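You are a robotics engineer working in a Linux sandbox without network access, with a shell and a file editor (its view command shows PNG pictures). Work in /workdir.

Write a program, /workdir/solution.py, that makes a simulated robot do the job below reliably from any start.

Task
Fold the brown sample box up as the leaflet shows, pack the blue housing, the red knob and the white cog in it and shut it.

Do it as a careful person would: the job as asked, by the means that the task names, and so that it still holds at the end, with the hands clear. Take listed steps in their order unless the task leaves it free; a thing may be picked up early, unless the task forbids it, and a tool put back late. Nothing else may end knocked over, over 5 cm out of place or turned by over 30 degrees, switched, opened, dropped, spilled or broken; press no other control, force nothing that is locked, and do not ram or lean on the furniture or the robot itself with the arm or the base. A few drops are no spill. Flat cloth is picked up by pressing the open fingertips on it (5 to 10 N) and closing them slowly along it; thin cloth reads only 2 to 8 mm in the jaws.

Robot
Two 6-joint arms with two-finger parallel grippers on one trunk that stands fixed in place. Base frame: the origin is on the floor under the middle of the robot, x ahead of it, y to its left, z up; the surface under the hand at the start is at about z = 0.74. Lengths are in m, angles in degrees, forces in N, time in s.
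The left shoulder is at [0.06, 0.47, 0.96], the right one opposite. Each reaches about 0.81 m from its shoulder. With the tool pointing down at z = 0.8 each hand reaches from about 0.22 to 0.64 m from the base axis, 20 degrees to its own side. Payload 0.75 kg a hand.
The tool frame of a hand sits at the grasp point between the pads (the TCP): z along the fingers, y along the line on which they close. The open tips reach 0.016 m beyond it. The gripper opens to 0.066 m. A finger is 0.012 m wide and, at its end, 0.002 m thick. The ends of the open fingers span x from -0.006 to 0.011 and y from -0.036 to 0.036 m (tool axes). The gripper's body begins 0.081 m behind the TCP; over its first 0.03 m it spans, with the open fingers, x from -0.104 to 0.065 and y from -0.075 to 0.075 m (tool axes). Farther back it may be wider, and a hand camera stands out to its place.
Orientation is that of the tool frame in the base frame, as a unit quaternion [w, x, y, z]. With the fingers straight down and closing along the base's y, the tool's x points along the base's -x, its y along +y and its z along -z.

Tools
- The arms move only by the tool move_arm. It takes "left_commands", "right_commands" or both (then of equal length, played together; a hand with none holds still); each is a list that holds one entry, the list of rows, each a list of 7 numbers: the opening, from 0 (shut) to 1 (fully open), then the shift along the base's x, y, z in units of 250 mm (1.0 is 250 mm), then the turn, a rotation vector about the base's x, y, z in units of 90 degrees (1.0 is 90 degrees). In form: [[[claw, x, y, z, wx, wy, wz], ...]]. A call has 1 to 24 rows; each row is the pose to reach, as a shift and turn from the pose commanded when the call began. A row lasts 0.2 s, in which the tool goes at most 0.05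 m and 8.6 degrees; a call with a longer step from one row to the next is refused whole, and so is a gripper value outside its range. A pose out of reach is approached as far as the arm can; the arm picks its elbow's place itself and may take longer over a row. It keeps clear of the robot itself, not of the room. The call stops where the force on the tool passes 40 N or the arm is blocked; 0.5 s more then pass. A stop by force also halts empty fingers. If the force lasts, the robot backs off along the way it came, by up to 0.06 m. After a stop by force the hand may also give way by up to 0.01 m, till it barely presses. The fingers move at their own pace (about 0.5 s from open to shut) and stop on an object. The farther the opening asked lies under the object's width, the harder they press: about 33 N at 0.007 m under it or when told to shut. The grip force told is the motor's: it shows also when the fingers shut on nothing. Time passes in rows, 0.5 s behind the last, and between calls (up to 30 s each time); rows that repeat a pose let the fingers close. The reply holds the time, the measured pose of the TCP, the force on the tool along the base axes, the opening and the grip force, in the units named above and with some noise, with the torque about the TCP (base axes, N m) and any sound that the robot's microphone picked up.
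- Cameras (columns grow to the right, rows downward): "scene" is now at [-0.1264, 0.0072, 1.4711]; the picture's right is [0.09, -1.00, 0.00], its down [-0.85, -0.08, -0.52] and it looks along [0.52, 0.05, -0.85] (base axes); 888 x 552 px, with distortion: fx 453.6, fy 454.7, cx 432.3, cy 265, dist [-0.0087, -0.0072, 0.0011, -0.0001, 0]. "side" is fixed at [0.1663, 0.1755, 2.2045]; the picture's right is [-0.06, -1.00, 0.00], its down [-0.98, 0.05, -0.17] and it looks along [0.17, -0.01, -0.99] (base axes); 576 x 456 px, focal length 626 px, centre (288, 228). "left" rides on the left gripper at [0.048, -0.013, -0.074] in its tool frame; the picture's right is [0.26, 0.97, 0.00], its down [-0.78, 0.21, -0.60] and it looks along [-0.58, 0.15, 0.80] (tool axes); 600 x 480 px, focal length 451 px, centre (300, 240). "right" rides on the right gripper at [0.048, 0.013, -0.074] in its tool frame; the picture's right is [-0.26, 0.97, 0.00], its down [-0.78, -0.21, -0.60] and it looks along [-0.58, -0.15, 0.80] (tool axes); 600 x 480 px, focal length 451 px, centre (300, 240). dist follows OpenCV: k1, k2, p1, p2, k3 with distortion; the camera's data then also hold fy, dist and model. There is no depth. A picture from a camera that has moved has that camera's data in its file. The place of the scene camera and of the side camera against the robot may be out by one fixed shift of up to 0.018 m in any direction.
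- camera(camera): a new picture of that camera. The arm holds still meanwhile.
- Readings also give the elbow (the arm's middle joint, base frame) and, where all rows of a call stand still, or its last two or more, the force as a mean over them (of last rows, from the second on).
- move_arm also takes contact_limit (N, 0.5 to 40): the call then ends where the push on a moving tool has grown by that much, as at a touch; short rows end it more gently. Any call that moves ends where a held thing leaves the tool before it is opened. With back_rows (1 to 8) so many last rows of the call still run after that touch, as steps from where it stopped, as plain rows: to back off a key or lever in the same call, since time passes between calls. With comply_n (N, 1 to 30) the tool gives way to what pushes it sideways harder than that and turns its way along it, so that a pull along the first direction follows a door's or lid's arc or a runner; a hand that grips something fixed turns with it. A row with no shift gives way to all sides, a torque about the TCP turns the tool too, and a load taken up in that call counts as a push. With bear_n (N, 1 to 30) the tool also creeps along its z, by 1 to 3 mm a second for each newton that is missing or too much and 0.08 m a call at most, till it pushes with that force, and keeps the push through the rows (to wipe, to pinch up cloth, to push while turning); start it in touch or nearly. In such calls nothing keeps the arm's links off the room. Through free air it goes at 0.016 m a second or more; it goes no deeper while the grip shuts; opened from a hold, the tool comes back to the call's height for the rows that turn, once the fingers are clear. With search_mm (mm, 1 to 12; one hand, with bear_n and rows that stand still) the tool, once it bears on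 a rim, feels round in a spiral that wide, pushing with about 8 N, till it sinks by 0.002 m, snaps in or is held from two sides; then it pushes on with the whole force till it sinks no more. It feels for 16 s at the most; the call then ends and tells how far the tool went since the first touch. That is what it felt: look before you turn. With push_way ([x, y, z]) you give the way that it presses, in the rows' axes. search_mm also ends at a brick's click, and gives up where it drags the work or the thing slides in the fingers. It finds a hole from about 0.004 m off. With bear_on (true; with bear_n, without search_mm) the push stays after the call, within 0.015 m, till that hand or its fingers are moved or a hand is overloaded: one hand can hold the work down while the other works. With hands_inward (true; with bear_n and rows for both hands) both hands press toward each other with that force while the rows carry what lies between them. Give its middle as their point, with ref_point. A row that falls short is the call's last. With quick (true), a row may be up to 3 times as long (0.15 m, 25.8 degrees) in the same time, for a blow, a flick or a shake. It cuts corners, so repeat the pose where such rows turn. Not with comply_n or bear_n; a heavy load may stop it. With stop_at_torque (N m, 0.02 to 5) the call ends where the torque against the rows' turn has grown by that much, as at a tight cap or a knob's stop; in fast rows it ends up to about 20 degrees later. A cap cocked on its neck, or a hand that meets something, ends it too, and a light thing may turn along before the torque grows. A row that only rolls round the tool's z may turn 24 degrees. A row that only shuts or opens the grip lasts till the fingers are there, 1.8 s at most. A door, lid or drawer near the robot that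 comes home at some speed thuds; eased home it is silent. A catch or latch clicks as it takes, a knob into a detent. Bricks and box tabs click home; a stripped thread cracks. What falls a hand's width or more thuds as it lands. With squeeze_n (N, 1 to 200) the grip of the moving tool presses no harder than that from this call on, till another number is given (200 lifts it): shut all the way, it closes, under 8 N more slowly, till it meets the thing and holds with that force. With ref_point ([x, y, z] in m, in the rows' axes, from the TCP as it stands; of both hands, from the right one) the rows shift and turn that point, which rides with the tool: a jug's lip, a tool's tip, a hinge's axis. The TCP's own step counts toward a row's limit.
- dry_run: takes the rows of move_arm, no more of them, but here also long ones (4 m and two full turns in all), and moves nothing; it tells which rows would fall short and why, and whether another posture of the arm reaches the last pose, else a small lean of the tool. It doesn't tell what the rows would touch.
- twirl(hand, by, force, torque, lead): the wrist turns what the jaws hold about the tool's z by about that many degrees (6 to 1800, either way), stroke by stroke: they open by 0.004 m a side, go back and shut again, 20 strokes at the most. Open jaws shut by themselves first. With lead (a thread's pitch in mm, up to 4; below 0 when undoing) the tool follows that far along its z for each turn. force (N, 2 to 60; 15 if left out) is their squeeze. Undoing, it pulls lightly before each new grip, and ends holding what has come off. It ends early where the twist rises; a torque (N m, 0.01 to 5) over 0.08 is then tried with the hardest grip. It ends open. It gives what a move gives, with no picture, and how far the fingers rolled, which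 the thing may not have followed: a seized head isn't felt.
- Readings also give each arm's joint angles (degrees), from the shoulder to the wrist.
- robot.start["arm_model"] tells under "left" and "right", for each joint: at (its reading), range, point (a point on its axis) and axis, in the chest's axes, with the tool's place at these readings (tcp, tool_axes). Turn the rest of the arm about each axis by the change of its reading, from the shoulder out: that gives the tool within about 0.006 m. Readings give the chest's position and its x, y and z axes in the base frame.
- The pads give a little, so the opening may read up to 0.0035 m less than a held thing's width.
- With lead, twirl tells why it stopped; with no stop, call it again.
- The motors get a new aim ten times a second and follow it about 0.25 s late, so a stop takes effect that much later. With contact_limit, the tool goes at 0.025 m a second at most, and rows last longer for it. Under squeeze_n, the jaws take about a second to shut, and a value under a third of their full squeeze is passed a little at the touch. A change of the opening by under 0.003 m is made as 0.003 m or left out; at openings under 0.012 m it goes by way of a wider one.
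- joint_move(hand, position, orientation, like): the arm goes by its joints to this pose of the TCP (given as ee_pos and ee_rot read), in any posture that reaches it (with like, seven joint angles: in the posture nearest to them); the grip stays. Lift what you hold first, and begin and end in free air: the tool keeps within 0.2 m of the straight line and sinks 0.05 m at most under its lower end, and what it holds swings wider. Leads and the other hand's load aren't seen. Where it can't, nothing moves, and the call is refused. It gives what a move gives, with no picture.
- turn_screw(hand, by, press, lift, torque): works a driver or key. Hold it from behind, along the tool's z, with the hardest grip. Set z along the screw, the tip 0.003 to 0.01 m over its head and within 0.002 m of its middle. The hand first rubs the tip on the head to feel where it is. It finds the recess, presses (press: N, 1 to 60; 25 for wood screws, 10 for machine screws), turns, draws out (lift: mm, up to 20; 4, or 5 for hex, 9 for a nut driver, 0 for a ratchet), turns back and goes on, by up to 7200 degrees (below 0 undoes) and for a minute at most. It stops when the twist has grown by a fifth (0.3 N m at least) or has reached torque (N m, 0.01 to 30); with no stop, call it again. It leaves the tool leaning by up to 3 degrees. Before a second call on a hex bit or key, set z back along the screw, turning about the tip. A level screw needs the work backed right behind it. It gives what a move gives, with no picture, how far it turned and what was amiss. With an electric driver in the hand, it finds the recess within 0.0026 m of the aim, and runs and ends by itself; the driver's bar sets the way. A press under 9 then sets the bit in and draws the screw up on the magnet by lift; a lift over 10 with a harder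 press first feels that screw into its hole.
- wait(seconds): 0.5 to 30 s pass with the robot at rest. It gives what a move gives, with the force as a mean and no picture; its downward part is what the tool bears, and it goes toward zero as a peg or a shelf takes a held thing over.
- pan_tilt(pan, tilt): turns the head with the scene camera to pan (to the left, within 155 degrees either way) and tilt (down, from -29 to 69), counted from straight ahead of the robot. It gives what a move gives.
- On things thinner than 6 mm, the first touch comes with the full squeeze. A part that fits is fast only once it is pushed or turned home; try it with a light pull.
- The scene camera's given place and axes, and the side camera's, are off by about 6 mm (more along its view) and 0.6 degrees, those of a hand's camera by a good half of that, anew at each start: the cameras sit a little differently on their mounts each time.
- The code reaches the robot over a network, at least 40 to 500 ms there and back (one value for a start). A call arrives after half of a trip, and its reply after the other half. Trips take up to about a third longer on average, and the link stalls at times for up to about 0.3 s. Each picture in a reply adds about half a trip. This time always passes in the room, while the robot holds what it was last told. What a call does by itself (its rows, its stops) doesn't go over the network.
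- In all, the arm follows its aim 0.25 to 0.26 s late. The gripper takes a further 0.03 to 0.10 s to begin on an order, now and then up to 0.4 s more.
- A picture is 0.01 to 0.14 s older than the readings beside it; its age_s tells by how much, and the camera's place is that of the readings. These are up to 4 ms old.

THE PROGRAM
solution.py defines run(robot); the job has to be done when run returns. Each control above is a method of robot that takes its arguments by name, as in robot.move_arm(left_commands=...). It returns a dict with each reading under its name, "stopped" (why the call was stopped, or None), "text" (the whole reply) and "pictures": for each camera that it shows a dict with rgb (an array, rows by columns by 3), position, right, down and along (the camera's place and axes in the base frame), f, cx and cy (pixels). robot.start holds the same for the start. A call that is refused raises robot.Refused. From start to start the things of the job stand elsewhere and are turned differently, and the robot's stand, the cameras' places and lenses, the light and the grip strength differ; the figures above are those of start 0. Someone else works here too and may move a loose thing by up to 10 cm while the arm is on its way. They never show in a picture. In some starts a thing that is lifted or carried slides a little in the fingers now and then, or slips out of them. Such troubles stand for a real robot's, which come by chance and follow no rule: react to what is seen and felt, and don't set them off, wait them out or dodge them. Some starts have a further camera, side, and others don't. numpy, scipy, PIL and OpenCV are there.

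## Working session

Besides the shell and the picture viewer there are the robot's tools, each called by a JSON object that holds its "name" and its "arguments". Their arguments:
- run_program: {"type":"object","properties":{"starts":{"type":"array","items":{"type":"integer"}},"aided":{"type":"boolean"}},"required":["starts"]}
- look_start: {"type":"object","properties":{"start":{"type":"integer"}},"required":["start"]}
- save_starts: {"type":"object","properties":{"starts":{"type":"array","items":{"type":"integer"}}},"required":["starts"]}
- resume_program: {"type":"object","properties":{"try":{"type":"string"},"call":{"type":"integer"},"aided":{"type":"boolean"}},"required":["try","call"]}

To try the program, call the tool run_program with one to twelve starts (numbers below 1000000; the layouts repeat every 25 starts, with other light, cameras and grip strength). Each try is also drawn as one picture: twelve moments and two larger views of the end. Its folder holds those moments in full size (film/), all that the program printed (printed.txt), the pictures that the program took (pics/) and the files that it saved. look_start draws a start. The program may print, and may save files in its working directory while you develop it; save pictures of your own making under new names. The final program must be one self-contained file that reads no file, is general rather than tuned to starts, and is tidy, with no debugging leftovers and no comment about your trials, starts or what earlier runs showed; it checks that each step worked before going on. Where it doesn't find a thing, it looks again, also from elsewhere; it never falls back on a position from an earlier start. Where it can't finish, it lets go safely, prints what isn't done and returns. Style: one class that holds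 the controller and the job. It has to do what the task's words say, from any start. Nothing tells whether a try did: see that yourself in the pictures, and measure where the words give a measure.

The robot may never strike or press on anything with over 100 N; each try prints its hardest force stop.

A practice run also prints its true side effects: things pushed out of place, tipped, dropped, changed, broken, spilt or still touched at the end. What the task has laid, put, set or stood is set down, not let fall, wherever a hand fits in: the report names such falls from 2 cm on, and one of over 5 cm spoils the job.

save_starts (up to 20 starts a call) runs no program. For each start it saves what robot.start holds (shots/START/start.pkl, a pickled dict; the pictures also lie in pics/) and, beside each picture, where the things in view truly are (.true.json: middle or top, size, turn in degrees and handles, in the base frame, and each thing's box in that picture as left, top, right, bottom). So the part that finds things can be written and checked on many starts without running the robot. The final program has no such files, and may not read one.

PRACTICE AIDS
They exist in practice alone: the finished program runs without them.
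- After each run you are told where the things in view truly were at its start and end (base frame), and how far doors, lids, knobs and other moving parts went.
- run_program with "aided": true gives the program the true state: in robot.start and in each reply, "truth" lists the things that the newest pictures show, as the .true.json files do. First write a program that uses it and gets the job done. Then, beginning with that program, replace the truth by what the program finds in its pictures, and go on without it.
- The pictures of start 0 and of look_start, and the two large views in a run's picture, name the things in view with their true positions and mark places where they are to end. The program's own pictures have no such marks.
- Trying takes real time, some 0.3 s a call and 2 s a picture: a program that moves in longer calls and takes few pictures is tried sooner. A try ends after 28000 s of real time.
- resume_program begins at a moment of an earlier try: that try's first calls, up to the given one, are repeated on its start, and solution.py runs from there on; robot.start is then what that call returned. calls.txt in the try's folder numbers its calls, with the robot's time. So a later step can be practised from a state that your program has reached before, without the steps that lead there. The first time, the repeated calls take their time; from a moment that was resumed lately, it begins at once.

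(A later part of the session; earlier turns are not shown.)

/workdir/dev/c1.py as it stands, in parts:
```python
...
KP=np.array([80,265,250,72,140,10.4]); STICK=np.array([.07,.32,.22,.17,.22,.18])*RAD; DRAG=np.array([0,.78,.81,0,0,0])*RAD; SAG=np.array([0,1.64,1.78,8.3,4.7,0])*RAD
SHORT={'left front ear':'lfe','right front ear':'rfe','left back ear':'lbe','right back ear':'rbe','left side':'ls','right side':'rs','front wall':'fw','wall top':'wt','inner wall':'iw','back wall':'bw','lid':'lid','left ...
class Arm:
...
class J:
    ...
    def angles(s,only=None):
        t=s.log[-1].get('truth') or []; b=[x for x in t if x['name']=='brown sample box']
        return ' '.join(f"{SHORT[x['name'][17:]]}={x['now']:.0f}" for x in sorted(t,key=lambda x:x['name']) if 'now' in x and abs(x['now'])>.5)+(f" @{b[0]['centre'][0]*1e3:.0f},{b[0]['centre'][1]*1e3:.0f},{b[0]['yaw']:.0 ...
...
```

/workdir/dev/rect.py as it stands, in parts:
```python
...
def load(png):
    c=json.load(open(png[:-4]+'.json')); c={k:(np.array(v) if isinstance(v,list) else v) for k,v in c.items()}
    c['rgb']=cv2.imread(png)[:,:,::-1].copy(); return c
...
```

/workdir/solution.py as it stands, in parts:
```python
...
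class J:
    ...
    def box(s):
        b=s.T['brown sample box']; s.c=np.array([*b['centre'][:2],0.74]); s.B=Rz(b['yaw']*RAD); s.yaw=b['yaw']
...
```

View /tmp/a.png

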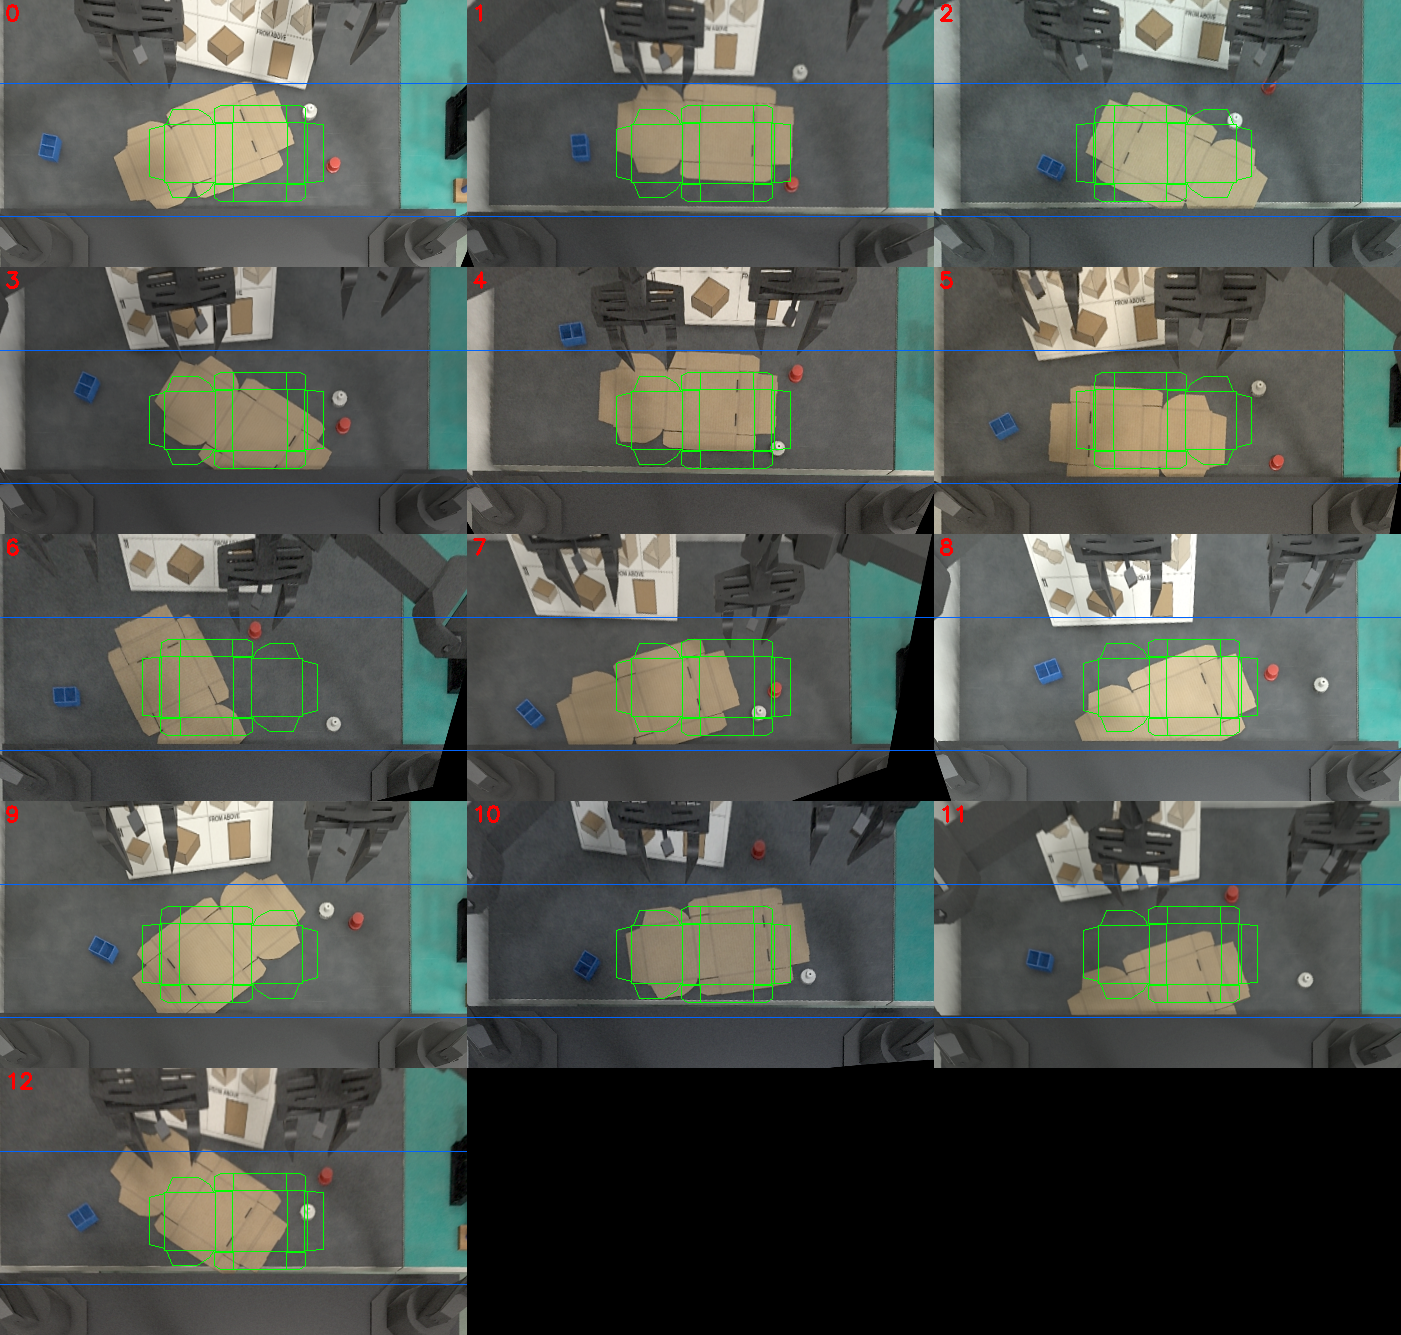

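```bash
cd /workdir; python3 - <<'E'
import pickle
s=pickle.load(open('shots/4/start.pkl','rb'))
print([ (j.get('range')) for j in (s['arm_model']['right'] if isinstance(s['arm_model']['right'],list) else s['arm_model']['right']['joints'])]); print([k for k in s])
E
mkdir -p src; cat > src/a_head.py <<'E'
"""Folds the sample box, packs the housing, the knob and the cog, and shuts the lid."""
from itertools import product
from types import SimpleNamespace

import cv2
import numpy as np
from scipy.ndimage import map_coordinates
from scipy.spatial.transform import Rotation

HANDS = ('left', 'right')
OTHER = {'left': 'right', 'right': 'left'}
RAD, MM = np.pi / 180, 0.001
UP, NONE = np.array([0, 0, 1.0]), np.zeros(3)
TABLE = 0.74
CARD = 0.003
OPEN = 0.066
TIP = 0.016


# ---------------------------------------------------------------- geometry

def unit(v):
    return np.asarray(v, float) / np.linalg.norm(v)


def wrap(a):
    return (a + np.pi) % (2 * np.pi) - np.pi


def rot(v):
    return cv2.Rodrigues(np.asarray(v, float))[0]


def rotvec(R):
    return Rotation.from_matrix(R).as_rotvec()


def rot_z(a):
    c, s = np.cos(a), np.sin(a)
    return np.array([[c, -s, 0], [s, c, 0], [0, 0, 1]])


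def rot_y(a):
    c, s = np.cos(a), np.sin(a)
    return np.array([[c, 0, s], [0, 1, 0], [-s, 0, c]])


def frame(z, y):
    """Tool axes with the fingers along z, closing as nearly along y as can be."""
    z = unit(z)
    y = unit(y - z * (y @ z))
    return np.column_stack([np.cross(y, z), y, z])


def aim(heading, lean, roll=0):
    """Tool axes that point down, leaning towards a heading (all in degrees)."""
    return rot_z(heading * RAD) @ rot_y(np.pi - lean * RAD) @ rot_z(roll * RAD)


def across(out, axis, side, lean, tilt):
    """Tool axes with the jaws across a crease, leaning along it and tilted about it."""
    return rot(axis * tilt * RAD) @ frame(axis * np.tan(lean * RAD) - UP, out * side)


def tip_at(point, R, y=0.0):
    """The TCP that puts the lowest corner of the fingertip at tool y on a point."""
    x = np.interp(R[2, 0], [-0.05, 0.05], [0.0063, -0.0042])
    return point - R @ np.array([x, y, TIP])


def over(x):
    return np.maximum(x, 0) ** 2


# ---------------------------------------------------------------- the arms

UPPER, FORE, HAND, BEND = 0.30594, 0.3, 0.2, np.arctan2(0.06, 0.3)
STIFFNESS = np.array([80, 265, 250, 72, 140, 10.4])
STICTION = np.array([0.07, 0.32, 0.22, 0.17, 0.22, 0.18]) * RAD
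DRAG = np.array([0, 0.78, 0.81, 0, 0, 0]) * RAD
SAG = np.array([0, 1.64, 1.78, 8.3, 4.7, 0]) * RAD
BODY = np.array([(x, y, -92, 14) for x in (-13, 13) for y in range(-63, 64, 21)]
                + [(54, 13, -80, 13), (-85, 0, -120, 32), (-45, 0, -115, 20)]
                + [(0, 0, -130, 30), (0, 0, -165, 30), (0, 0, -200, 36)]) * MM
FINGER = np.array([(1, 2, 9, 6), (2, 5, -5, 8), (3, 9, -25, 12), (6, 12, -48, 15), (14, 13, -68, 20)]) * MM


def forward(arm, q, jacobian=False):
    H = rot_z(q[0])
    F = H @ rot_y(q[1] + q[2])
    G = F @ rot_z(q[3])
    R = G @ rot_y(q[4]) @ rot_z(q[5])
    elbow = arm.shoulder + UPPER * H @ rot_y(q[1] + BEND)[:, 2]
    wrist = elbow + FORE * F[:, 2]
    p = wrist + HAND * R[:, 2]
    if not jacobian:
        return p, R
    axes = np.array([UP, H[:, 1], H[:, 1], F[:, 2], G[:, 1], R[:, 2]])
    points = np.array([arm.shoulder, arm.shoulder, elbow, wrist, wrist, wrist])
    return np.vstack([np.cross(axes, p - points).T, axes.T])


def inverse(arm, p, R):
    w = p - HAND * R[:, 2] - arm.shoulder
    span = min(np.linalg.norm(w), UPPER + FORE - 1e-4)
    b = np.arccos((span ** 2 - UPPER ** 2 - FORE ** 2) / (2 * UPPER * FORE))
    q0 = np.arctan2(w[1], w[0])
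    q1 = np.arctan2(np.hypot(*w[:2]), w[2]) - np.arctan2(FORE * np.sin(b), UPPER + FORE * np.cos(b)) - BEND
    M = (rot_z(q0) @ rot_y(q1 + b + BEND)).T @ R
    return np.array([q0, q1, b + BEND, np.arctan2(M[1, 2], M[0, 2]), np.arccos(np.clip(M[2, 2], -1, 1)),
                     np.arctan2(M[2, 1], -M[2, 0])])


def strain(arm, p, R):
    """How awkward a pose is for an arm: under 1 is comfortable, over 3 is out of the question."""
    q = inverse(arm, p, R) / RAD
    span = np.linalg.norm(p - HAND * R[:, 2] - arm.shoulder)
    excess = [(span - 0.53) / 0.035, (0.24 - span) / 0.04, (q[1] - 52) / 9, (abs(q[3]) - 110) / 30,
              (32 - q[4]) / 10, (q[4] - 108) / 9, (abs(q[5]) - 135) / 20]
    return over(np.array(excess)).sum() + abs(q[5]) / 900


def hand_balls(arm, p, R, width):
    """Balls (x, y, z, radius) that cover a hand and its forearm; the first four are its fingertips."""
    fingers = np.stack([FINGER + [0, width / 2, 0, 0]] * 2, 1) * [[1, 1, 1, 1], [1, -1, 1, 1]]
    balls = np.vstack([fingers.reshape(-1, 4), BODY * [1, arm.sign, 1, 1]])
    balls[:, :3] = balls[:, :3] @ R.T + p
    q = inverse(arm, p, R)
    back = -(rot_z(q[0]) @ rot_y(q[1] + q[2]))[:, 2]
    wrist = p - HAND * R[:, 2]
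    return np.vstack([balls, [[*(wrist + back * d), r] for d, r in ((.05, .04), (.1, .04), (.16, .03), (.22, .03))]])


def ball_gap(a, b):
    if not len(b):
        return np.full(len(a), 1.0)
    return (np.linalg.norm(a[:, None, :3] - b[None, :, :3], axis=2) - a[:, None, 3] - b[None, :, 3]).min(1)


# ---------------------------------------------------------------- the blank

def rectangle(u0, u1, v0, v1):
    return [(u0, v0), (u1, v0), (u1, v1), (u0, v1)]


def blank_panels():
    """name: (parent, outline, a point of the crease, its axis), flat, in mm; v runs towards the lid."""
    panels = {
        'base': (None, rectangle(-91.5, 91.5, -81.6, 81.6), None, None),
        'front wall': ('base', rectangle(-91.5, 91.5, -134.8, -81.6), (0, -81.6), (-1, 0)),
        'wall top': ('front wall', rectangle(-89, 89, -141.6, -134.8), (0, -134.8), (-1, 0)),
        'inner wall': ('wall top', [(85.5, -191), (88.5, -141.6), (-88.5, -141.6), (-85.5, -191)], (0, -141.6), (-1, 0)),
        'back wall': ('base', rectangle(-90, 90, 81.6, 134.5), (0, 81.6), (1, 0)),
        'lid': ('back wall', rectangle(-87, 87, 134.5, 287.5), (0, 134.5), (1, 0)),
        'lid flap': ('lid', [(82, 287.5), (70, 331), (-70, 331), (-82, 287.5)], (0, 287.5), (1, 0))}
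    ear = [(93, 78.2), (143, 78.2), (143, 118), (133, 137), (93, 137)]
    wing = [(87, 139), (98, 143), (110, 153), (122, 170), (132, 189), (132, 262), (87, 279)]
    for name, s in (('left ', -1), ('right ', 1)):
        def mirrored(outline, t=1):
            return [(u * s, v * t) for u, v in outline][::s * t]
        panels[name + 'side'] = ('base', mirrored(rectangle(91.5, 144.5, -78.2, 78.2)), (91.5 * s, 0), (0, -s))
        panels[name + 'front ear'] = (name + 'side', mirrored(ear, -1), (0, -78.2), (-1, 0))
        panels[name + 'back ear'] = (name + 'side', mirrored(ear), (0, 78.2), (1, 0))
        panels[name + 'lid wing'] = ('lid', mirrored(wing), (87 * s, 0), (0, -s))
    return panels


def edge_lines(outline):
    """Outward normals and offsets of a convex outline, padded to seven."""
    d = np.roll(outline, -1, 0) - outline
    normals = np.c_[d[:, 1], -d[:, 0]] / np.linalg.norm(d, axis=1)[:, None]
    return np.resize(np.c_[normals, (outline * normals).sum(1)], (7, 3))


PANELS = blank_panels()
NAMES = list(PANELS)
INDEX = {name: i for i, name in enumerate(NAMES)}
OUTLINES = [np.array(PANELS[name][1]) * MM for name in NAMES]
LINES = np.array([edge_lines(outline) for outline in OUTLINES])
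POSE, ANGLES, SHAPE = slice(0, 3), slice(3, 17), slice(0, 17)
JOINTS = {'left': slice(17, 23), 'right': slice(23, 29)}
HEAD = slice(29, 35)


def slot(name):
    """Where the state holds the angle of a panel's crease."""
    return 2 + INDEX[name]


def bent(x, angles):
    """A copy of the state with some creases at other angles (degrees)."""
    x = x.copy()
    for name, angle in angles.items():
        x[slot(name)] = angle * RAD
    return x


def panel_frames(x):
    """For each panel the turn and the shift that take its flat coordinates to the base frame."""
    turns, shifts = [rot_z(x[2])], [np.array([x[0], x[1], TABLE + CARD / 2])]
    for name in NAMES[1:]:
        parent, _, point, axis = PANELS[name]
        R, t = turns[INDEX[parent]], shifts[INDEX[parent]]
        fold, c = rot(np.array([*axis, 0]) * x[slot(name)]), np.array([*point, 0]) * MM
        turns.append(R @ fold)
        shifts.append(t + R @ (c - fold @ c))
    return np.array(turns), np.array(shifts)


def on_panel(x, name, u, v, z=0.0):
    """Where a point of a panel (flat coordinates, mm) is."""
    turns, shifts = panel_frames(x)
    return turns[INDEX[name]] @ np.array([u, v, z]) * MM + shifts[INDEX[name]]


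def crease(x, name, along):
    """A point of a panel's crease, the way from there to its edge, its outer normal and the crease's axis."""
    _, _, point, axis = PANELS[name]
    turns, shifts = panel_frames(x)
    R, axis = turns[INDEX[name]], np.array([*axis, 0.0])
    c = (np.array([*point, 0]) + np.abs(axis) * along) * MM
    return R @ c + shifts[INDEX[name]], R @ np.cross(UP, axis), -R[:, 2], R @ axis


def flat_depth(xy):
    """How far points (panels x points x 2) lie outside each panel's outline."""
    return (np.einsum('pnk,pek->pne', xy, LINES[:, :, :2]) - LINES[:, None, :, 2]).max(2)


def card_gap(frames, balls):
    local = np.einsum('pnj,pjk->pnk', balls[None, :, :3] - frames[1][:, None], frames[0])
    distance = np.hypot(np.maximum(flat_depth(local[..., :2]), 0), local[..., 2])
    return distance.min(0) - CARD / 2 - balls[:, 3]
E
```

```text
Traceback (most recent call last):
  File "<stdin>", line 3, in <module>
KeyError: 'joints'
```

```bash
cd /workdir; python3 - <<'E'
import pickle
s=pickle.load(open('shots/4/start.pkl','rb'))
m=s['arm_model']['right']; print(list(m), m.get('range'), list(s))
import json
T=json.load(open('shots/4/pics/000_scene.true.json'))
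T=T if isinstance(T,list) else T['things']
for t in T:
    if t['name'] in('brown sample box','red knob','white cog','blue housing','brown sample box lid'): print(t)
E
grep -n "" runs/025_start4/calls.txt | sed -n '1,6p' | cut -c1-200
```

```text
['at', 'range', 'point', 'axis', 'slides', 'tcp', 'tool_axes'] [[-175.0, 175.0], [-104.0, 70.0], [0.0, 0.0], [2.0, 178.0], [-175.0, 175.0], [-105.0, 126.0], [-175.0, 175.0]] ['stopped', 'text', 'time_s', 'left_ee_pos', 'left_ee_rot', 'left_force', 'left_moment', 'left_gripper_width', 'left_finger_force', 'left_joint angles', 'left_elbow', 'right_ee_pos', 'right_ee_rot', 'right_force', 'right_moment', 'right_gripper_width', 'right_finger_force', 'right_joint angles', 'right_elbow', 'chest position', 'chest axes', 'head pan, tilt', 'pictures', 'arm_model']
{'name': 'brown sample box', 'centre': [0.435, -0.02, 0.741], 'size': [0.183, 0.163, 0.003], 'yaw': -2.0, 'tilt': 0, 'foot_top_z': [0.74, 0.743], 'box': [421, 201, 513, 286]}
{'name': 'blue housing', 'centre': [0.62, 0.39, 0.75], 'size': [0.066, 0.044, 0.02], 'yaw': 100.0, 'tilt': 0, 'foot_top_z': [0.74, 0.76], 'box': [264, 148, 299, 172]}
{'name': 'red knob', 'centre': [0.516, -0.27, 0.75], 'size': [0.04, 0.04, 0.02], 'yaw': -91.0, 'tilt': 0, 'foot_top_z': [0.74, 0.76], 'box': [585, 204, 606, 225]}
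{'name': 'white cog', 'centre': [0.295, -0.218, 0.75], 'size': [0.041, 0.041, 0.02], 'yaw': -129.0, 'tilt': 0, 'foot_top_z': [0.74, 0.76], 'box': [568, 299, 594, 323]}
{'name': 'brown sample box lid', 'centre': [0.442, 0.191, 0.741], 'moves': 'turns', 'axis': [1.0, -0.03, 0.0], 'pivot': [0.439, 0.114, 0.741], 'now': 0.0, 'shut_open': [90.0, 0.0], 'box': [311, 195, 405, 274]}
1:1 1.5 s joint_move
2:2 3.1 s joint_move
3:3 5.4 s move_arm
4:4 5.6 s camera
5:5 5.9 s camera
6:6 8.1 s move_arm
```

```bash
cd /workdir; cat > src/b_image.py <<'E'


def outline_samples(step=0.004):
    """Rows of panel, point, outward normal, and whether a crease joins another panel there."""
    rows = []
    for i, outline in enumerate(OUTLINES):
        for a, b in zip(outline, np.roll(outline, -1, 0)):
            count = max(1, int(np.linalg.norm(b - a) / step))
            normal = unit([b[1] - a[1], a[0] - b[0]])
            points = a + np.outer((np.arange(count) + 0.5) / count, b - a)
            beyond = np.broadcast_to(points + normal * 3e-4, (len(NAMES), count, 2))
            joined = (flat_depth(beyond) < 0).any(0)
            rows += [(i, *p, 0, *normal, 0, j) for p, j in zip(points, joined)]
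    return np.array(rows)


SAMPLES = outline_samples()


def first_hit(frames, eye, points):
    """The share of the way from the eye to each point at which card is met, and the panel that is met."""
    turns, shifts = frames
    start = np.einsum('pj,pjk->pk', eye - shifts, turns)[:, None]
    way = (points - eye) @ turns
    slope = np.where(np.abs(way[..., 2]) < 1e-9, 1e-9, way[..., 2])
    share = (np.sign(start[..., 2]) * CARD / 2 - start[..., 2]) / slope
    share[(share <= 0) | (flat_depth(start[..., :2] + share[..., None] * way[..., :2]) > 0)] = np.inf
    return share.min(0), np.where(np.isfinite(share.min(0)), share.argmin(0), -1)


# ---------------------------------------------------------------- pictures

def camera_axes(picture):
    u, _, vt = np.linalg.svd(np.column_stack([picture['right'], picture['down'], picture['along']]))
    return u @ vt


def project(picture, eye, axes, points):
    d = (points - eye) @ axes
    z = np.maximum(d[:, 2], 1e-3)
    x, y = d[:, 0] / z, d[:, 1] / z
    if picture.get('dist') is not None:
        k1, k2, p1, p2, k3 = picture['dist']
        r2 = np.minimum(x * x + y * y, 3)
        k = 1 + r2 * (k1 + r2 * (k2 + r2 * k3))
        x, y = x * k + 2 * p1 * x * y + p2 * (r2 + 2 * x * x), y * k + p1 * (r2 + 2 * y * y) + 2 * p2 * x * y
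    return np.c_[picture['cx'] + picture['f'] * x, picture['cy'] + picture.get('fy', picture['f']) * y]


def brownness(rgb):
    r, g, b = cv2.split(cv2.GaussianBlur(rgb.astype(np.float32), (0, 0), 0.8))
    return r - b - 0.6 * np.abs(r + b - 2 * g)


def find_edges(image, pixels, normals, reach, mask=None):
    """The steepest fall of an image along each normal within reach of each pixel, and its height."""
    steps = np.arange(-reach - 1.5, reach + 1.6, 0.5)
    line = pixels[:, None] + normals[:, None] * steps[None, :, None]
    at = [line[..., 1], line[..., 0]]
    values = map_coordinates(image, at, order=1, cval=np.nan)
    if mask is not None:
        values[map_coordinates(mask, at, order=0) > 0] = np.nan
    fall = np.nan_to_num(values[:, :-4] - values[:, 4:])
    peak, rows = fall.argmax(1), np.arange(len(fall))
    k = np.clip(peak, 1, fall.shape[1] - 2)
    a, b, c = fall[rows, k - 1], fall[rows, k], fall[rows, k + 1]
    shift = steps[k + 2] + 0.25 * np.clip((a - c) / np.minimum(a - 2 * b + c, -1e-6), -1, 1)
    return pixels + normals * shift[:, None], b * (peak == k)


def across_line(tangents):
    return np.c_[tangents[:, 1], -tangents[:, 0]] / (np.linalg.norm(tangents, axis=1)[:, None] + 1e-12)


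def robust_fit(residuals, x, prior, information, scale, free):
    for _ in range(3):
        r = residuals(x)
        slopes = np.zeros((len(r), len(x)))
        for k in free:
            slopes[:, k] = (residuals(x + 1e-5 * np.eye(len(x))[k]) - r) / 1e-5
        weight = 1 / (scale ** 2 + r ** 2) / (1 + (r / scale / 2) ** 2)
        total = slopes.T @ (slopes * weight[:, None]) + information
        x = x - np.linalg.solve(total, slopes.T @ (weight * r) + information @ (x - prior))
    return x, total, r


def finger_edges(width):
    """Points on the fingers' outlines as a hand camera sees them, and the outlines' directions (tool axes)."""
    points, directions, half = [], [], width / 2 / MM + 0.37
    for s in (1, -1):
        a, b, c = np.array([[6.3, s * half, 16], [-4.2, s * half, 16], [6.3, s * (half + 0.84), 16]])
        for p, q, count in ((b, a, 8), (b + [-3.25, 0, -25], b, 12), (c, c + [5.25, s * 10.25, -25], 12)):
            points += [p + t * (q - p) for t in np.linspace(0.15, 0.85, count)]
            directions += [s * unit(q - p)] * count
    return np.array(points) * MM, np.array(directions)


def finger_mask(picture, mount, width):
    mask = np.zeros(picture['rgb'].shape[:2], np.uint8)
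    slices = ((16, -4.2, 6.3, 1), (-35, -11, 18, 23), (-50, -13, 28, 35))
    for s in (1, -1):
        hull = np.array([(x, s * (width / 2 / MM + y), z) for z, x0, x1, y1 in slices for x in (x0, x1) for y in (0, y1)])
        cv2.fillConvexPoly(mask, cv2.convexHull(project(picture, *mount, hull * MM).astype(np.int32)), 1)
    return cv2.dilate(mask, np.ones((9, 9)))


def fit_mount(picture, mount, width):
    """Where a hand camera truly sits, from the dark fingers before the card; None if they are not made out."""
    image = -cv2.GaussianBlur(picture['rgb'][..., 0].astype(np.float32), (0, 0), 1.0)
    points, directions = finger_edges(width)
    information = np.diag(1 / np.array([0.003, 0.003, 0.006, 0.006, 0.006, 0.006]) ** 2)

    def moved(m):
        return mount[0] + mount[1] @ m[:3], mount[1] @ rot(m[3:])

    m = np.zeros(6)
    for reach in (50, 40, 30, 20, 14, 10, 7, 5, 4, 3):
        pixels = project(picture, *moved(m), points)
        normals = across_line(project(picture, *moved(m), points + directions * 1e-4) - pixels)
        found, height = find_edges(image, pixels, normals, reach)
        seen = height > 10
        m, _, r = robust_fit(lambda m: ((project(picture, *moved(m), points) - found) * normals).sum(1)[seen],
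                             m, np.zeros(6), information, max(1, reach / 4), range(6))
    return moved(m) if seen.mean() > 0.7 and np.median(np.abs(r)) < 0.8 else None
E
cat > src/c_motion.py <<'E'


# ---------------------------------------------------------------- the job

class BoxPacker:
    """Drives both arms, keeps an estimate of the box and of the arms' errors, and does the job."""

    def __init__(self, robot):
        self.robot = robot
        self.arms = {hand: SimpleNamespace(sign=sign, shoulder=np.array([0.06, -0.47 * sign, 0.96]), bias=np.zeros(6),
                                           way=np.zeros(6), push=NONE, at=NONE, parked=False, lost=True)
                     for hand, sign in zip(HANDS, (-1, 1))}
        self.x = np.zeros(35)
        self.spread = np.diag(np.r_[0.005, 0.005, 0.02, [1e-4] * 14, [0.01, 0.015, 0.015, 0.03, 0.03, 0.05] * 2,
                                    0.006, 0.006, 0.012, 0.01, 0.01, 0.01] ** 2)
        self.items = {}
        self.leaflet = (np.array([0.62, 0, TABLE]), np.array([-1.0, 0, 0]))
        self.read(robot.start)
        for hand, arm in self.arms.items():
            picture = robot.start['pictures'].get(hand) or self.picture(hand)
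            p, R = arm.read
            arm.mount = ((np.array(picture['position']) - p) @ R, R.T @ camera_axes(picture))
            arm.opening = min(arm.width, OPEN)
            self.adopt(hand)

    # ------------------------------------------------------------ moving

    def read(self, reply):
        for hand, arm in self.arms.items():
            w, *xyz = reply[hand + '_ee_rot']
            arm.read = np.array(reply[hand + '_ee_pos']), Rotation.from_quat([*xyz, w]).as_matrix()
            arm.q = inverse(arm, *arm.read)
            arm.width = reply[hand + '_gripper_width']
            arm.force = np.array(reply[hand + '_force'])
        return reply

    def picture(self, camera):
        return self.robot.camera(camera=camera)['pictures'][camera]

    def pose(self, hand):
        """Where the tool truly is, as far as is known."""
        arm = self.arms[hand]
        return forward(arm, arm.q + self.x[JOINTS[hand]])

    def adopt(self, hand):
        """Takes the measured pose as the commanded one, as the robot does after a stop."""
        arm = self.arms[hand]
        arm.sent, arm.aim, arm.push, arm.lost = arm.read, arm.q.copy(), NONE, True
        arm.p, arm.R = self.pose(hand)

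    def command(self, hand, p, R, push):
        """The pose to send so that the soft arm, with its friction and sag, gets to p, R and pushes so."""
        arm = self.arms[hand]
        q = inverse(arm, p, R) - self.x[JOINTS[hand]]
        arm.way = np.clip(arm.way + (q - arm.aim) / (0.1 * RAD), -1, 1)
        arm.aim = q
        jacobian = forward(arm, q, True)
        upper, fore = UPPER * np.sin(q[1] + BEND), FORE * np.sin(q[1] + q[2])
        load = np.array([0, 2 * upper + fore, fore, 0, 0, 0]) + 0.06 * jacobian[3:].T @ np.cross(UP, R[:, 2])
        give = jacobian.T @ np.r_[push, np.cross(R @ arm.at, push)] / STIFFNESS
        return forward(arm, q + arm.bias + (STICTION + DRAG * np.abs(load)) * arm.way - SAG * load + give)

    def move(self, hand, waypoints, step=0.035, turn=7, hold=0, **options):
        """Runs a hand through waypoints (TCP, axes, opening, push); what is None or left out stays as it is."""
        arm = self.arms[hand]
        arm.parked = False
        rows = [(*arm.sent, arm.opening)]
        for waypoint in waypoints:
            p0, R0, w0, f0 = start = arm.p, arm.R, arm.opening, arm.push
            p1, R1, w1, f1 = [old if new is None else new for old, new in zip(start, (*waypoint, None, None, None))]
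            swing = rotvec(R1 @ R0.T)
            count = int(max(np.linalg.norm(p1 - p0) / step, np.linalg.norm(swing) / RAD / turn) - 1e-6) + 1
            for t in np.arange(1, count + 1) / count:
                p, R = self.command(hand, p0 + (p1 - p0) * t, rot(swing * t) @ R0, f0 + (f1 - f0) * t)
                last_p, last_R, _ = rows[-1]
                change = rotvec(R @ last_R.T)
                parts = int(max(np.linalg.norm(p - last_p) / 0.049, np.linalg.norm(change) / RAD / 8.5)) + 1
                rows += [(last_p + (p - last_p) * s, rot(change * s) @ last_R, w0 + (w1 - w0) * t)
                         for s in np.arange(1, parts + 1) / parts]
            arm.p, arm.R, arm.opening, arm.push = p1, R1, w1, f1
        rows = rows[1:] + [rows[-1]] * hold
        for i in range(0, len(rows), 24):
            part = rows[i:i + 24]
            commands = [[float(np.clip(w / OPEN, 0, 1)), *((p - arm.sent[0]) / 0.25).tolist(),
                         *(rotvec(R @ arm.sent[1].T) / (np.pi / 2)).tolist()] for p, R, w in part]
            reply = self.read(self.robot.move_arm(**{hand + '_commands': [commands]}, **options))
            arm.sent = part[-1][:2]
            if reply['stopped'] or 'out of reach' in reply['text']:
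                self.adopt(hand)
                arm.opening = arm.width
                raise RuntimeError(f"the {hand} hand was stopped: {reply['stopped'] or 'out of reach'}")

    def go(self, hand, p=None, R=None, opening=None, push=None, **options):
        self.move(hand, [(p, R, opening, push)], **options)

    def rise(self, hand, height, **options):
        self.go(hand, self.arms[hand].p + UP * height, push=NONE, **options)

    def settle(self, hand):
        """Learns what is left of the arm's resting error in free air and takes it out."""
        arm = self.arms[hand]
        for _ in range(2):
            if np.linalg.norm(self.pose(hand)[0] - arm.p) < MM:
                break
            error = arm.aim - arm.q
            off = np.abs(error) > 0.08 * RAD
            arm.bias += error * off * (np.abs(arm.way) > 0.99)
            arm.way[off] = np.sign(error[off])
            self.go(hand, hold=1)

    def anchor(self, hand):
        """Gives the arm an absolute pose, so that what it was last told is known again."""
        arm = self.arms[hand]
        p, R = forward(arm, arm.aim)
        x, y, z, w = Rotation.from_matrix(R).as_quat()
        q = arm.aim / RAD * [arm.sign, 1, 1, arm.sign, 1, arm.sign]
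        self.read(self.robot.joint_move(hand=hand, position=p.tolist(), orientation=[w, x, y, z],
                                        like=[q[0], q[1], 0, *q[2:]]))
        arm.sent, arm.lost = (p, R), False

    # ------------------------------------------------------------ choosing poses

    def balls(self, hand, keys=None):
        """The room a hand takes up now, or over some key poses."""
        arm = self.arms[hand]
        return np.vstack([hand_balls(arm, *key[:3]) for key in keys or [(arm.p, arm.R, arm.opening)]])

    def clearance(self, balls, x, others):
        """The free room round each ball: to the card, the table, the deck, the leaflet, the items and others."""
        centre, radius = balls[:, :3], balls[:, 3]
        deck = np.hypot(np.maximum(centre[:, 0] - 0.17, 0), np.maximum(centre[:, 2] - 0.83, 0))
        leaflet = (centre - self.leaflet[0]) @ (self.leaflet[1] + 0.35 * UP) / 1.06
        room = np.minimum.reduce([centre[:, 2] - TABLE, deck, leaflet]) - radius
        items = np.array([[*item.centre, item.radius] for item in self.items.values()])
        return np.minimum.reduce([room, card_gap(panel_frames(x), balls), ball_gap(balls, items),
                                  ball_gap(balls, others) - 0.012])

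    def choose(self, keys, dislike, others=(), **choices):
        """The best mix of choices, by its dislike and by reach and clearance at its key poses."""
        options = [SimpleNamespace(**dict(zip(choices, mix))) for mix in product(*choices.values())]
        best, least = None, np.inf
        for option in sorted(options, key=dislike):
            arm, worst = self.arms[option.hand], 0
            if dislike(option) >= least:
                break
            for p, R, width, x in keys(option):
                gap = self.clearance(hand_balls(arm, p, R, width)[4:], x, others).min()
                worst = max(worst, strain(arm, p, R) + over((0.012 - gap) / 0.009))
                if dislike(option) + worst >= least:
                    break
            else:
                best, least = option, dislike(option) + worst
        best.cost = least
        return best

    def travel(self, hand, p, R, opening):
        """Takes a free hand to a pose by its joints, over whatever is in the way."""
        arm, others = self.arms[hand], self.balls(OTHER[hand])
        routes = []
        for leave, arrive in sorted(product((0, 0.04, 0.09, 0.15, 0.22), repeat=2), key=sum):
            q0, q1 = inverse(arm, arm.p + UP * leave, arm.R), inverse(arm, p + UP * arrive, R)
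            count = int((np.abs(q1 - q0) / RAD / [4, 5, 6, 8, 8, 8]).max()) + 1
            route = [(*forward(arm, q0 + (q1 - q0) * t), arm.opening + (opening - arm.opening) * t)
                     for t in np.linspace(0, 1, count + 1)]
            gap = min(self.clearance(hand_balls(arm, *key), self.x, others).min() for key in route)
            routes.append((gap, route))
            if gap > 0.02:
                break
        route = max(routes, key=lambda entry: entry[0])[1]
        self.move(hand, [(*key, NONE) for key in route] + [(p, R)], step=0.045, turn=8.4, hold=1, squeeze_n=200)
        if arm.lost:
            self.anchor(hand)

    def park(self, hand):
        arm = self.arms[hand]
        if not arm.parked:
            self.travel(hand, np.array([0.3, -0.42 * arm.sign, 0.95]), aim(12 * arm.sign, 0), arm.opening)
            arm.parked = True

    def heading(self, hand, p):
        d = p - self.arms[hand].shoulder
        return np.arctan2(d[1], d[0]) / RAD
E
cat > src/d_see.py <<'E'

    # ------------------------------------------------------------ seeing

    def loosen(self, part, by):
        i = np.arange(len(self.x))[part]
        self.spread[i, i] += np.square(by)

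    def viewpoint(self, camera, picture, x):
        if camera == 'scene':
            axes = camera_axes(picture)
            return np.array(picture['position']) + axes @ x[HEAD][:3], axes @ rot(x[HEAD][3:])
        arm = self.arms[camera]
        p, R = forward(arm, arm.q + x[JOINTS[camera]])
        return p + R @ arm.mount[0], R @ arm.mount[1]

    def calibrate(self, hand):
        arm = self.arms[hand]

        def keys(o):
            p = on_panel(self.x, 'base', 0, o.v, 90)
            return [(p, aim(self.heading(hand, p), o.lean), OPEN, self.x)]

        o = self.choose(keys, lambda o: abs(o.v - 50) / 300 + o.lean / 30, hand=[hand], v=(-60, 0, 60, 120, 200),
                        lean=(0, 10, 20, 30))
        self.travel(hand, *keys(o)[0][:3])
        picture = self.picture(hand)
        arm.mount = fit_mount(picture, arm.mount, arm.width) or arm.mount
        self.look(hand, picture)

    def look(self, camera, picture=None, reaches=(40, 28, 20, 12, 8, 5, 4, 3)):
        picture = picture or self.picture(camera)
        image, mask = brownness(picture['rgb']), None
        if camera in HANDS:
            self.loosen(JOINTS[camera], np.array([0.15, 0.2, 0.2, 0.3, 0.3, 0.3]) * RAD)
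            mask = finger_mask(picture, self.arms[camera].mount, self.arms[camera].width)
        samples = SAMPLES[SAMPLES[:, 7] == 0]
        panel, x, information = samples[:, 0].astype(int), self.x.copy(), np.linalg.inv(self.spread)

        def world(x, points):
            turns, shifts = panel_frames(x)
            return np.einsum('nij,nj->ni', turns[panel], points) + shifts[panel]

        free = [k for k in np.r_[SHAPE, JOINTS.get(camera, HEAD)] if self.spread[k, k] > 1e-7]
        for reach in reaches:
            eye, axes = self.viewpoint(camera, picture, x)
            frames = panel_frames(x)
            face = np.sign(((eye - frames[1]) * frames[0][:, :, 2]).sum(1))[panel]
            points = samples[:, 1:4] + np.outer(face, UP * CARD / 2)
            rim, beyond = world(x, points), world(x, points + samples[:, 4:7] * 0.005)
            pixels = project(picture, eye, axes, rim)
            normals = across_line(project(picture, eye, axes, world(x, points + np.cross(UP, samples[:, 4:7]) * 1e-4)) - pixels)
            normals *= np.sign(((project(picture, eye, axes, beyond) - pixels) * normals).sum(1))[:, None]
            found, height = find_edges(image, pixels, normals, reach, mask)
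            seen = ((height > 15) & ((rim - eye) @ axes[:, 2] > 0.03) & (first_hit(frames, eye, rim)[0] > 0.98)
                    & (first_hit(frames, eye, beyond)[1] < 0))
            x, total, r = robust_fit(
                lambda x: ((project(picture, *self.viewpoint(camera, picture, x), world(x, points)) - found) * normals).sum(1)[seen],
                x, self.x, information, max(2, reach / 4), free)
        self.x, self.spread = x, np.linalg.inv(total)
        for hand, arm in self.arms.items():
            arm.p, arm.R = forward(arm, arm.aim + x[JOINTS[hand]])
E
cat > src/e_skill.py <<'E'

    # ------------------------------------------------------------ skills

    def angle(self, *names):
        return sum(self.x[slot(name)] for name in names) / RAD

    def approach(self, hand, p, R, opening, height=0.04):
        """Hovers over a pose and corrects arm and box by the hand's camera."""
        self.travel(hand, p + UP * height, R, opening)
        self.settle(hand)
        self.loosen(POSE, [0.002, 0.002, 0.01])
        self.look(hand)

    def hold_down(self, hand, panel, us, vs, ideal, busy, shapes, force=14):
        """Pins a panel to the table with shut fingers, clear of the room that the other hand will need."""
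        def pose(o):
            point = on_panel(self.x, panel, o.u, o.v, 1.5)
            R = aim(self.heading(hand, point) + o.turn, o.lean, o.roll)
            return tip_at(point, R), R

        def keys(o):
            p, R = pose(o)
            return [(p, R, 0, x) for x in shapes] + [(p + UP * 0.04, R, 0, self.x)]

        o = self.choose(keys, lambda o: np.hypot(o.u - ideal[0], o.v - ideal[1]) / 80 + abs(o.turn) / 200
                        + abs(o.lean - 25) / 100 + abs(o.roll) / 400, busy, hand=[hand], u=us, v=vs,
                        turn=(0, 20, -20, 40, -40, 60, -60), lean=(15, 25, 35, 45), roll=(0, 45, -45, 90, -90))
        self.park(OTHER[hand])
        self.approach(hand, *pose(o), 0)
        p, R = pose(o)
        self.go(hand, p + UP * 0.008, R, step=0.02, hold=1)
        self.settle(hand)
        self.arms[hand].at = np.array([0, 0, TIP])
        self.move(hand, [(p,), (None, None, None, -UP * force)], step=0.005, hold=1)

    def let_go(self, hand):
        self.move(hand, [(None, None, None, NONE), (self.arms[hand].p + UP * 0.05,)], step=0.02)

    def lift_flap(self, name, length, spots, hands=HANDS):
        """Pinches a flat flap between its edge and the card behind its crease, and rolls it off the table."""
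        span, final = (length + 13) * MM, 38

        def pose(o, width, tilt, dz=0.0, outer=False):
            c, _, _, axis = crease(self.x, name, o.along)
            out = np.cross(UP, axis)
            R = across(out, axis, o.side, o.lean, tilt)
            point = c + out * (length + 2.5) * MM + UP * (TABLE + dz - c[2])
            if outer:
                return tip_at(point, R, o.side * width / 2), R
            return tip_at(point - out * span + UP * CARD, R, -o.side * width / 2), R

        o = self.choose(lambda o: [(*pose(o, span, tilt), span, self.x) for tilt in (0, final)],
                        lambda o: abs(o.lean) / 15 + spots.index(o.along) / 30,
                        hand=hands, along=spots, side=(1, -1), lean=(0, 8, -8, 16, -16, 24, -24, 32, -32))
        hand, arm = o.hand, self.arms[o.hand]
        self.park(OTHER[hand])
        self.approach(hand, *pose(o, span, 0), span)
        self.go(hand, *pose(o, span, 0, 0.007), hold=1, step=0.015)
        self.settle(hand)

        def height(y):
            p, R = self.pose(hand)
            return p[2] - tip_at(NONE, R, y)[2]

        inner, outer = -o.side * span / 2, o.side * span / 2
        arm.at = np.array([0, inner, TIP])
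        self.move(hand, [pose(o, span, 0), (None, None, None, -UP * 8.5)], hold=1, step=0.005)
        on_card = height(inner)
        dz = on_card - TABLE - CARD
        arm.at = np.array([0, outer, TIP])
        self.go(hand, *pose(o, span, -6, dz, True), hold=1, turn=3)
        on_table = height(outer)
        level = np.arcsin(np.clip((on_table - on_card + CARD) / span, -0.15, 0.15)) / RAD - CARD / span / RAD
        arm.at = np.array([0, inner * 0.75, TIP])
        self.go(hand, *pose(o, span, level, dz), push=-UP * 12, hold=1, turn=2)
        for _ in range(2):
            error = (height(outer) - on_table - height(inner) + on_card) / span / RAD
            if abs(error) < 0.4:
                break
            level -= np.clip(error, -3, 3)
            self.go(hand, *pose(o, span, level, dz), hold=1)
        self.go(hand, *pose(o, span - 0.003, level, dz), (length - 12) * MM, hold=6, squeeze_n=11)
        arm.at, width = np.array([0, inner * 0.9, TIP]), arm.width
        self.move(hand, [pose(o, width - max(0, tilt - 15) * 0.12 * MM, tilt, dz)
                         for tilt in np.r_[-1:6:2, 8:final + 0.1:5]], turn=8)
        grip = arm.width
        self.move(hand, [(None, None, None, -UP * 3), (None, None, grip), (arm.p + UP * 0.004, None, None, NONE),
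                         (arm.p + UP * 0.012, None, grip + 0.006), (arm.p + UP * 0.03, None, OPEN), (arm.p + UP * 0.06,)])
        return hand

    def sweep(self, name, length, spots, shapes, hold, hands=HANDS, tilts=(0,), dwell=0):
        """Carries a raised flap's edge through some shapes with one finger while the other hand pins the box."""
        def pose(o, shape, back=0.0, force=1.0):
            x = bent(self.x, shape)
            c, way, normal, axis = crease(x, name, o.along)
            out = np.cross(UP, axis)
            slope = (np.arctan2(way[2], way @ out) / RAD + 90) % 360 - 90
            R, down = across(out, axis, o.side, o.lean, o.tilt), -rot(axis * o.tilt * RAD) @ UP
            edge = c + way * length * MM + normal * CARD / 2
            depth = np.interp(slope, [20, 60, 90, 150], [0.014, 0.022, 0.02, 0.013])
            if slope <= 90 + o.tilt:
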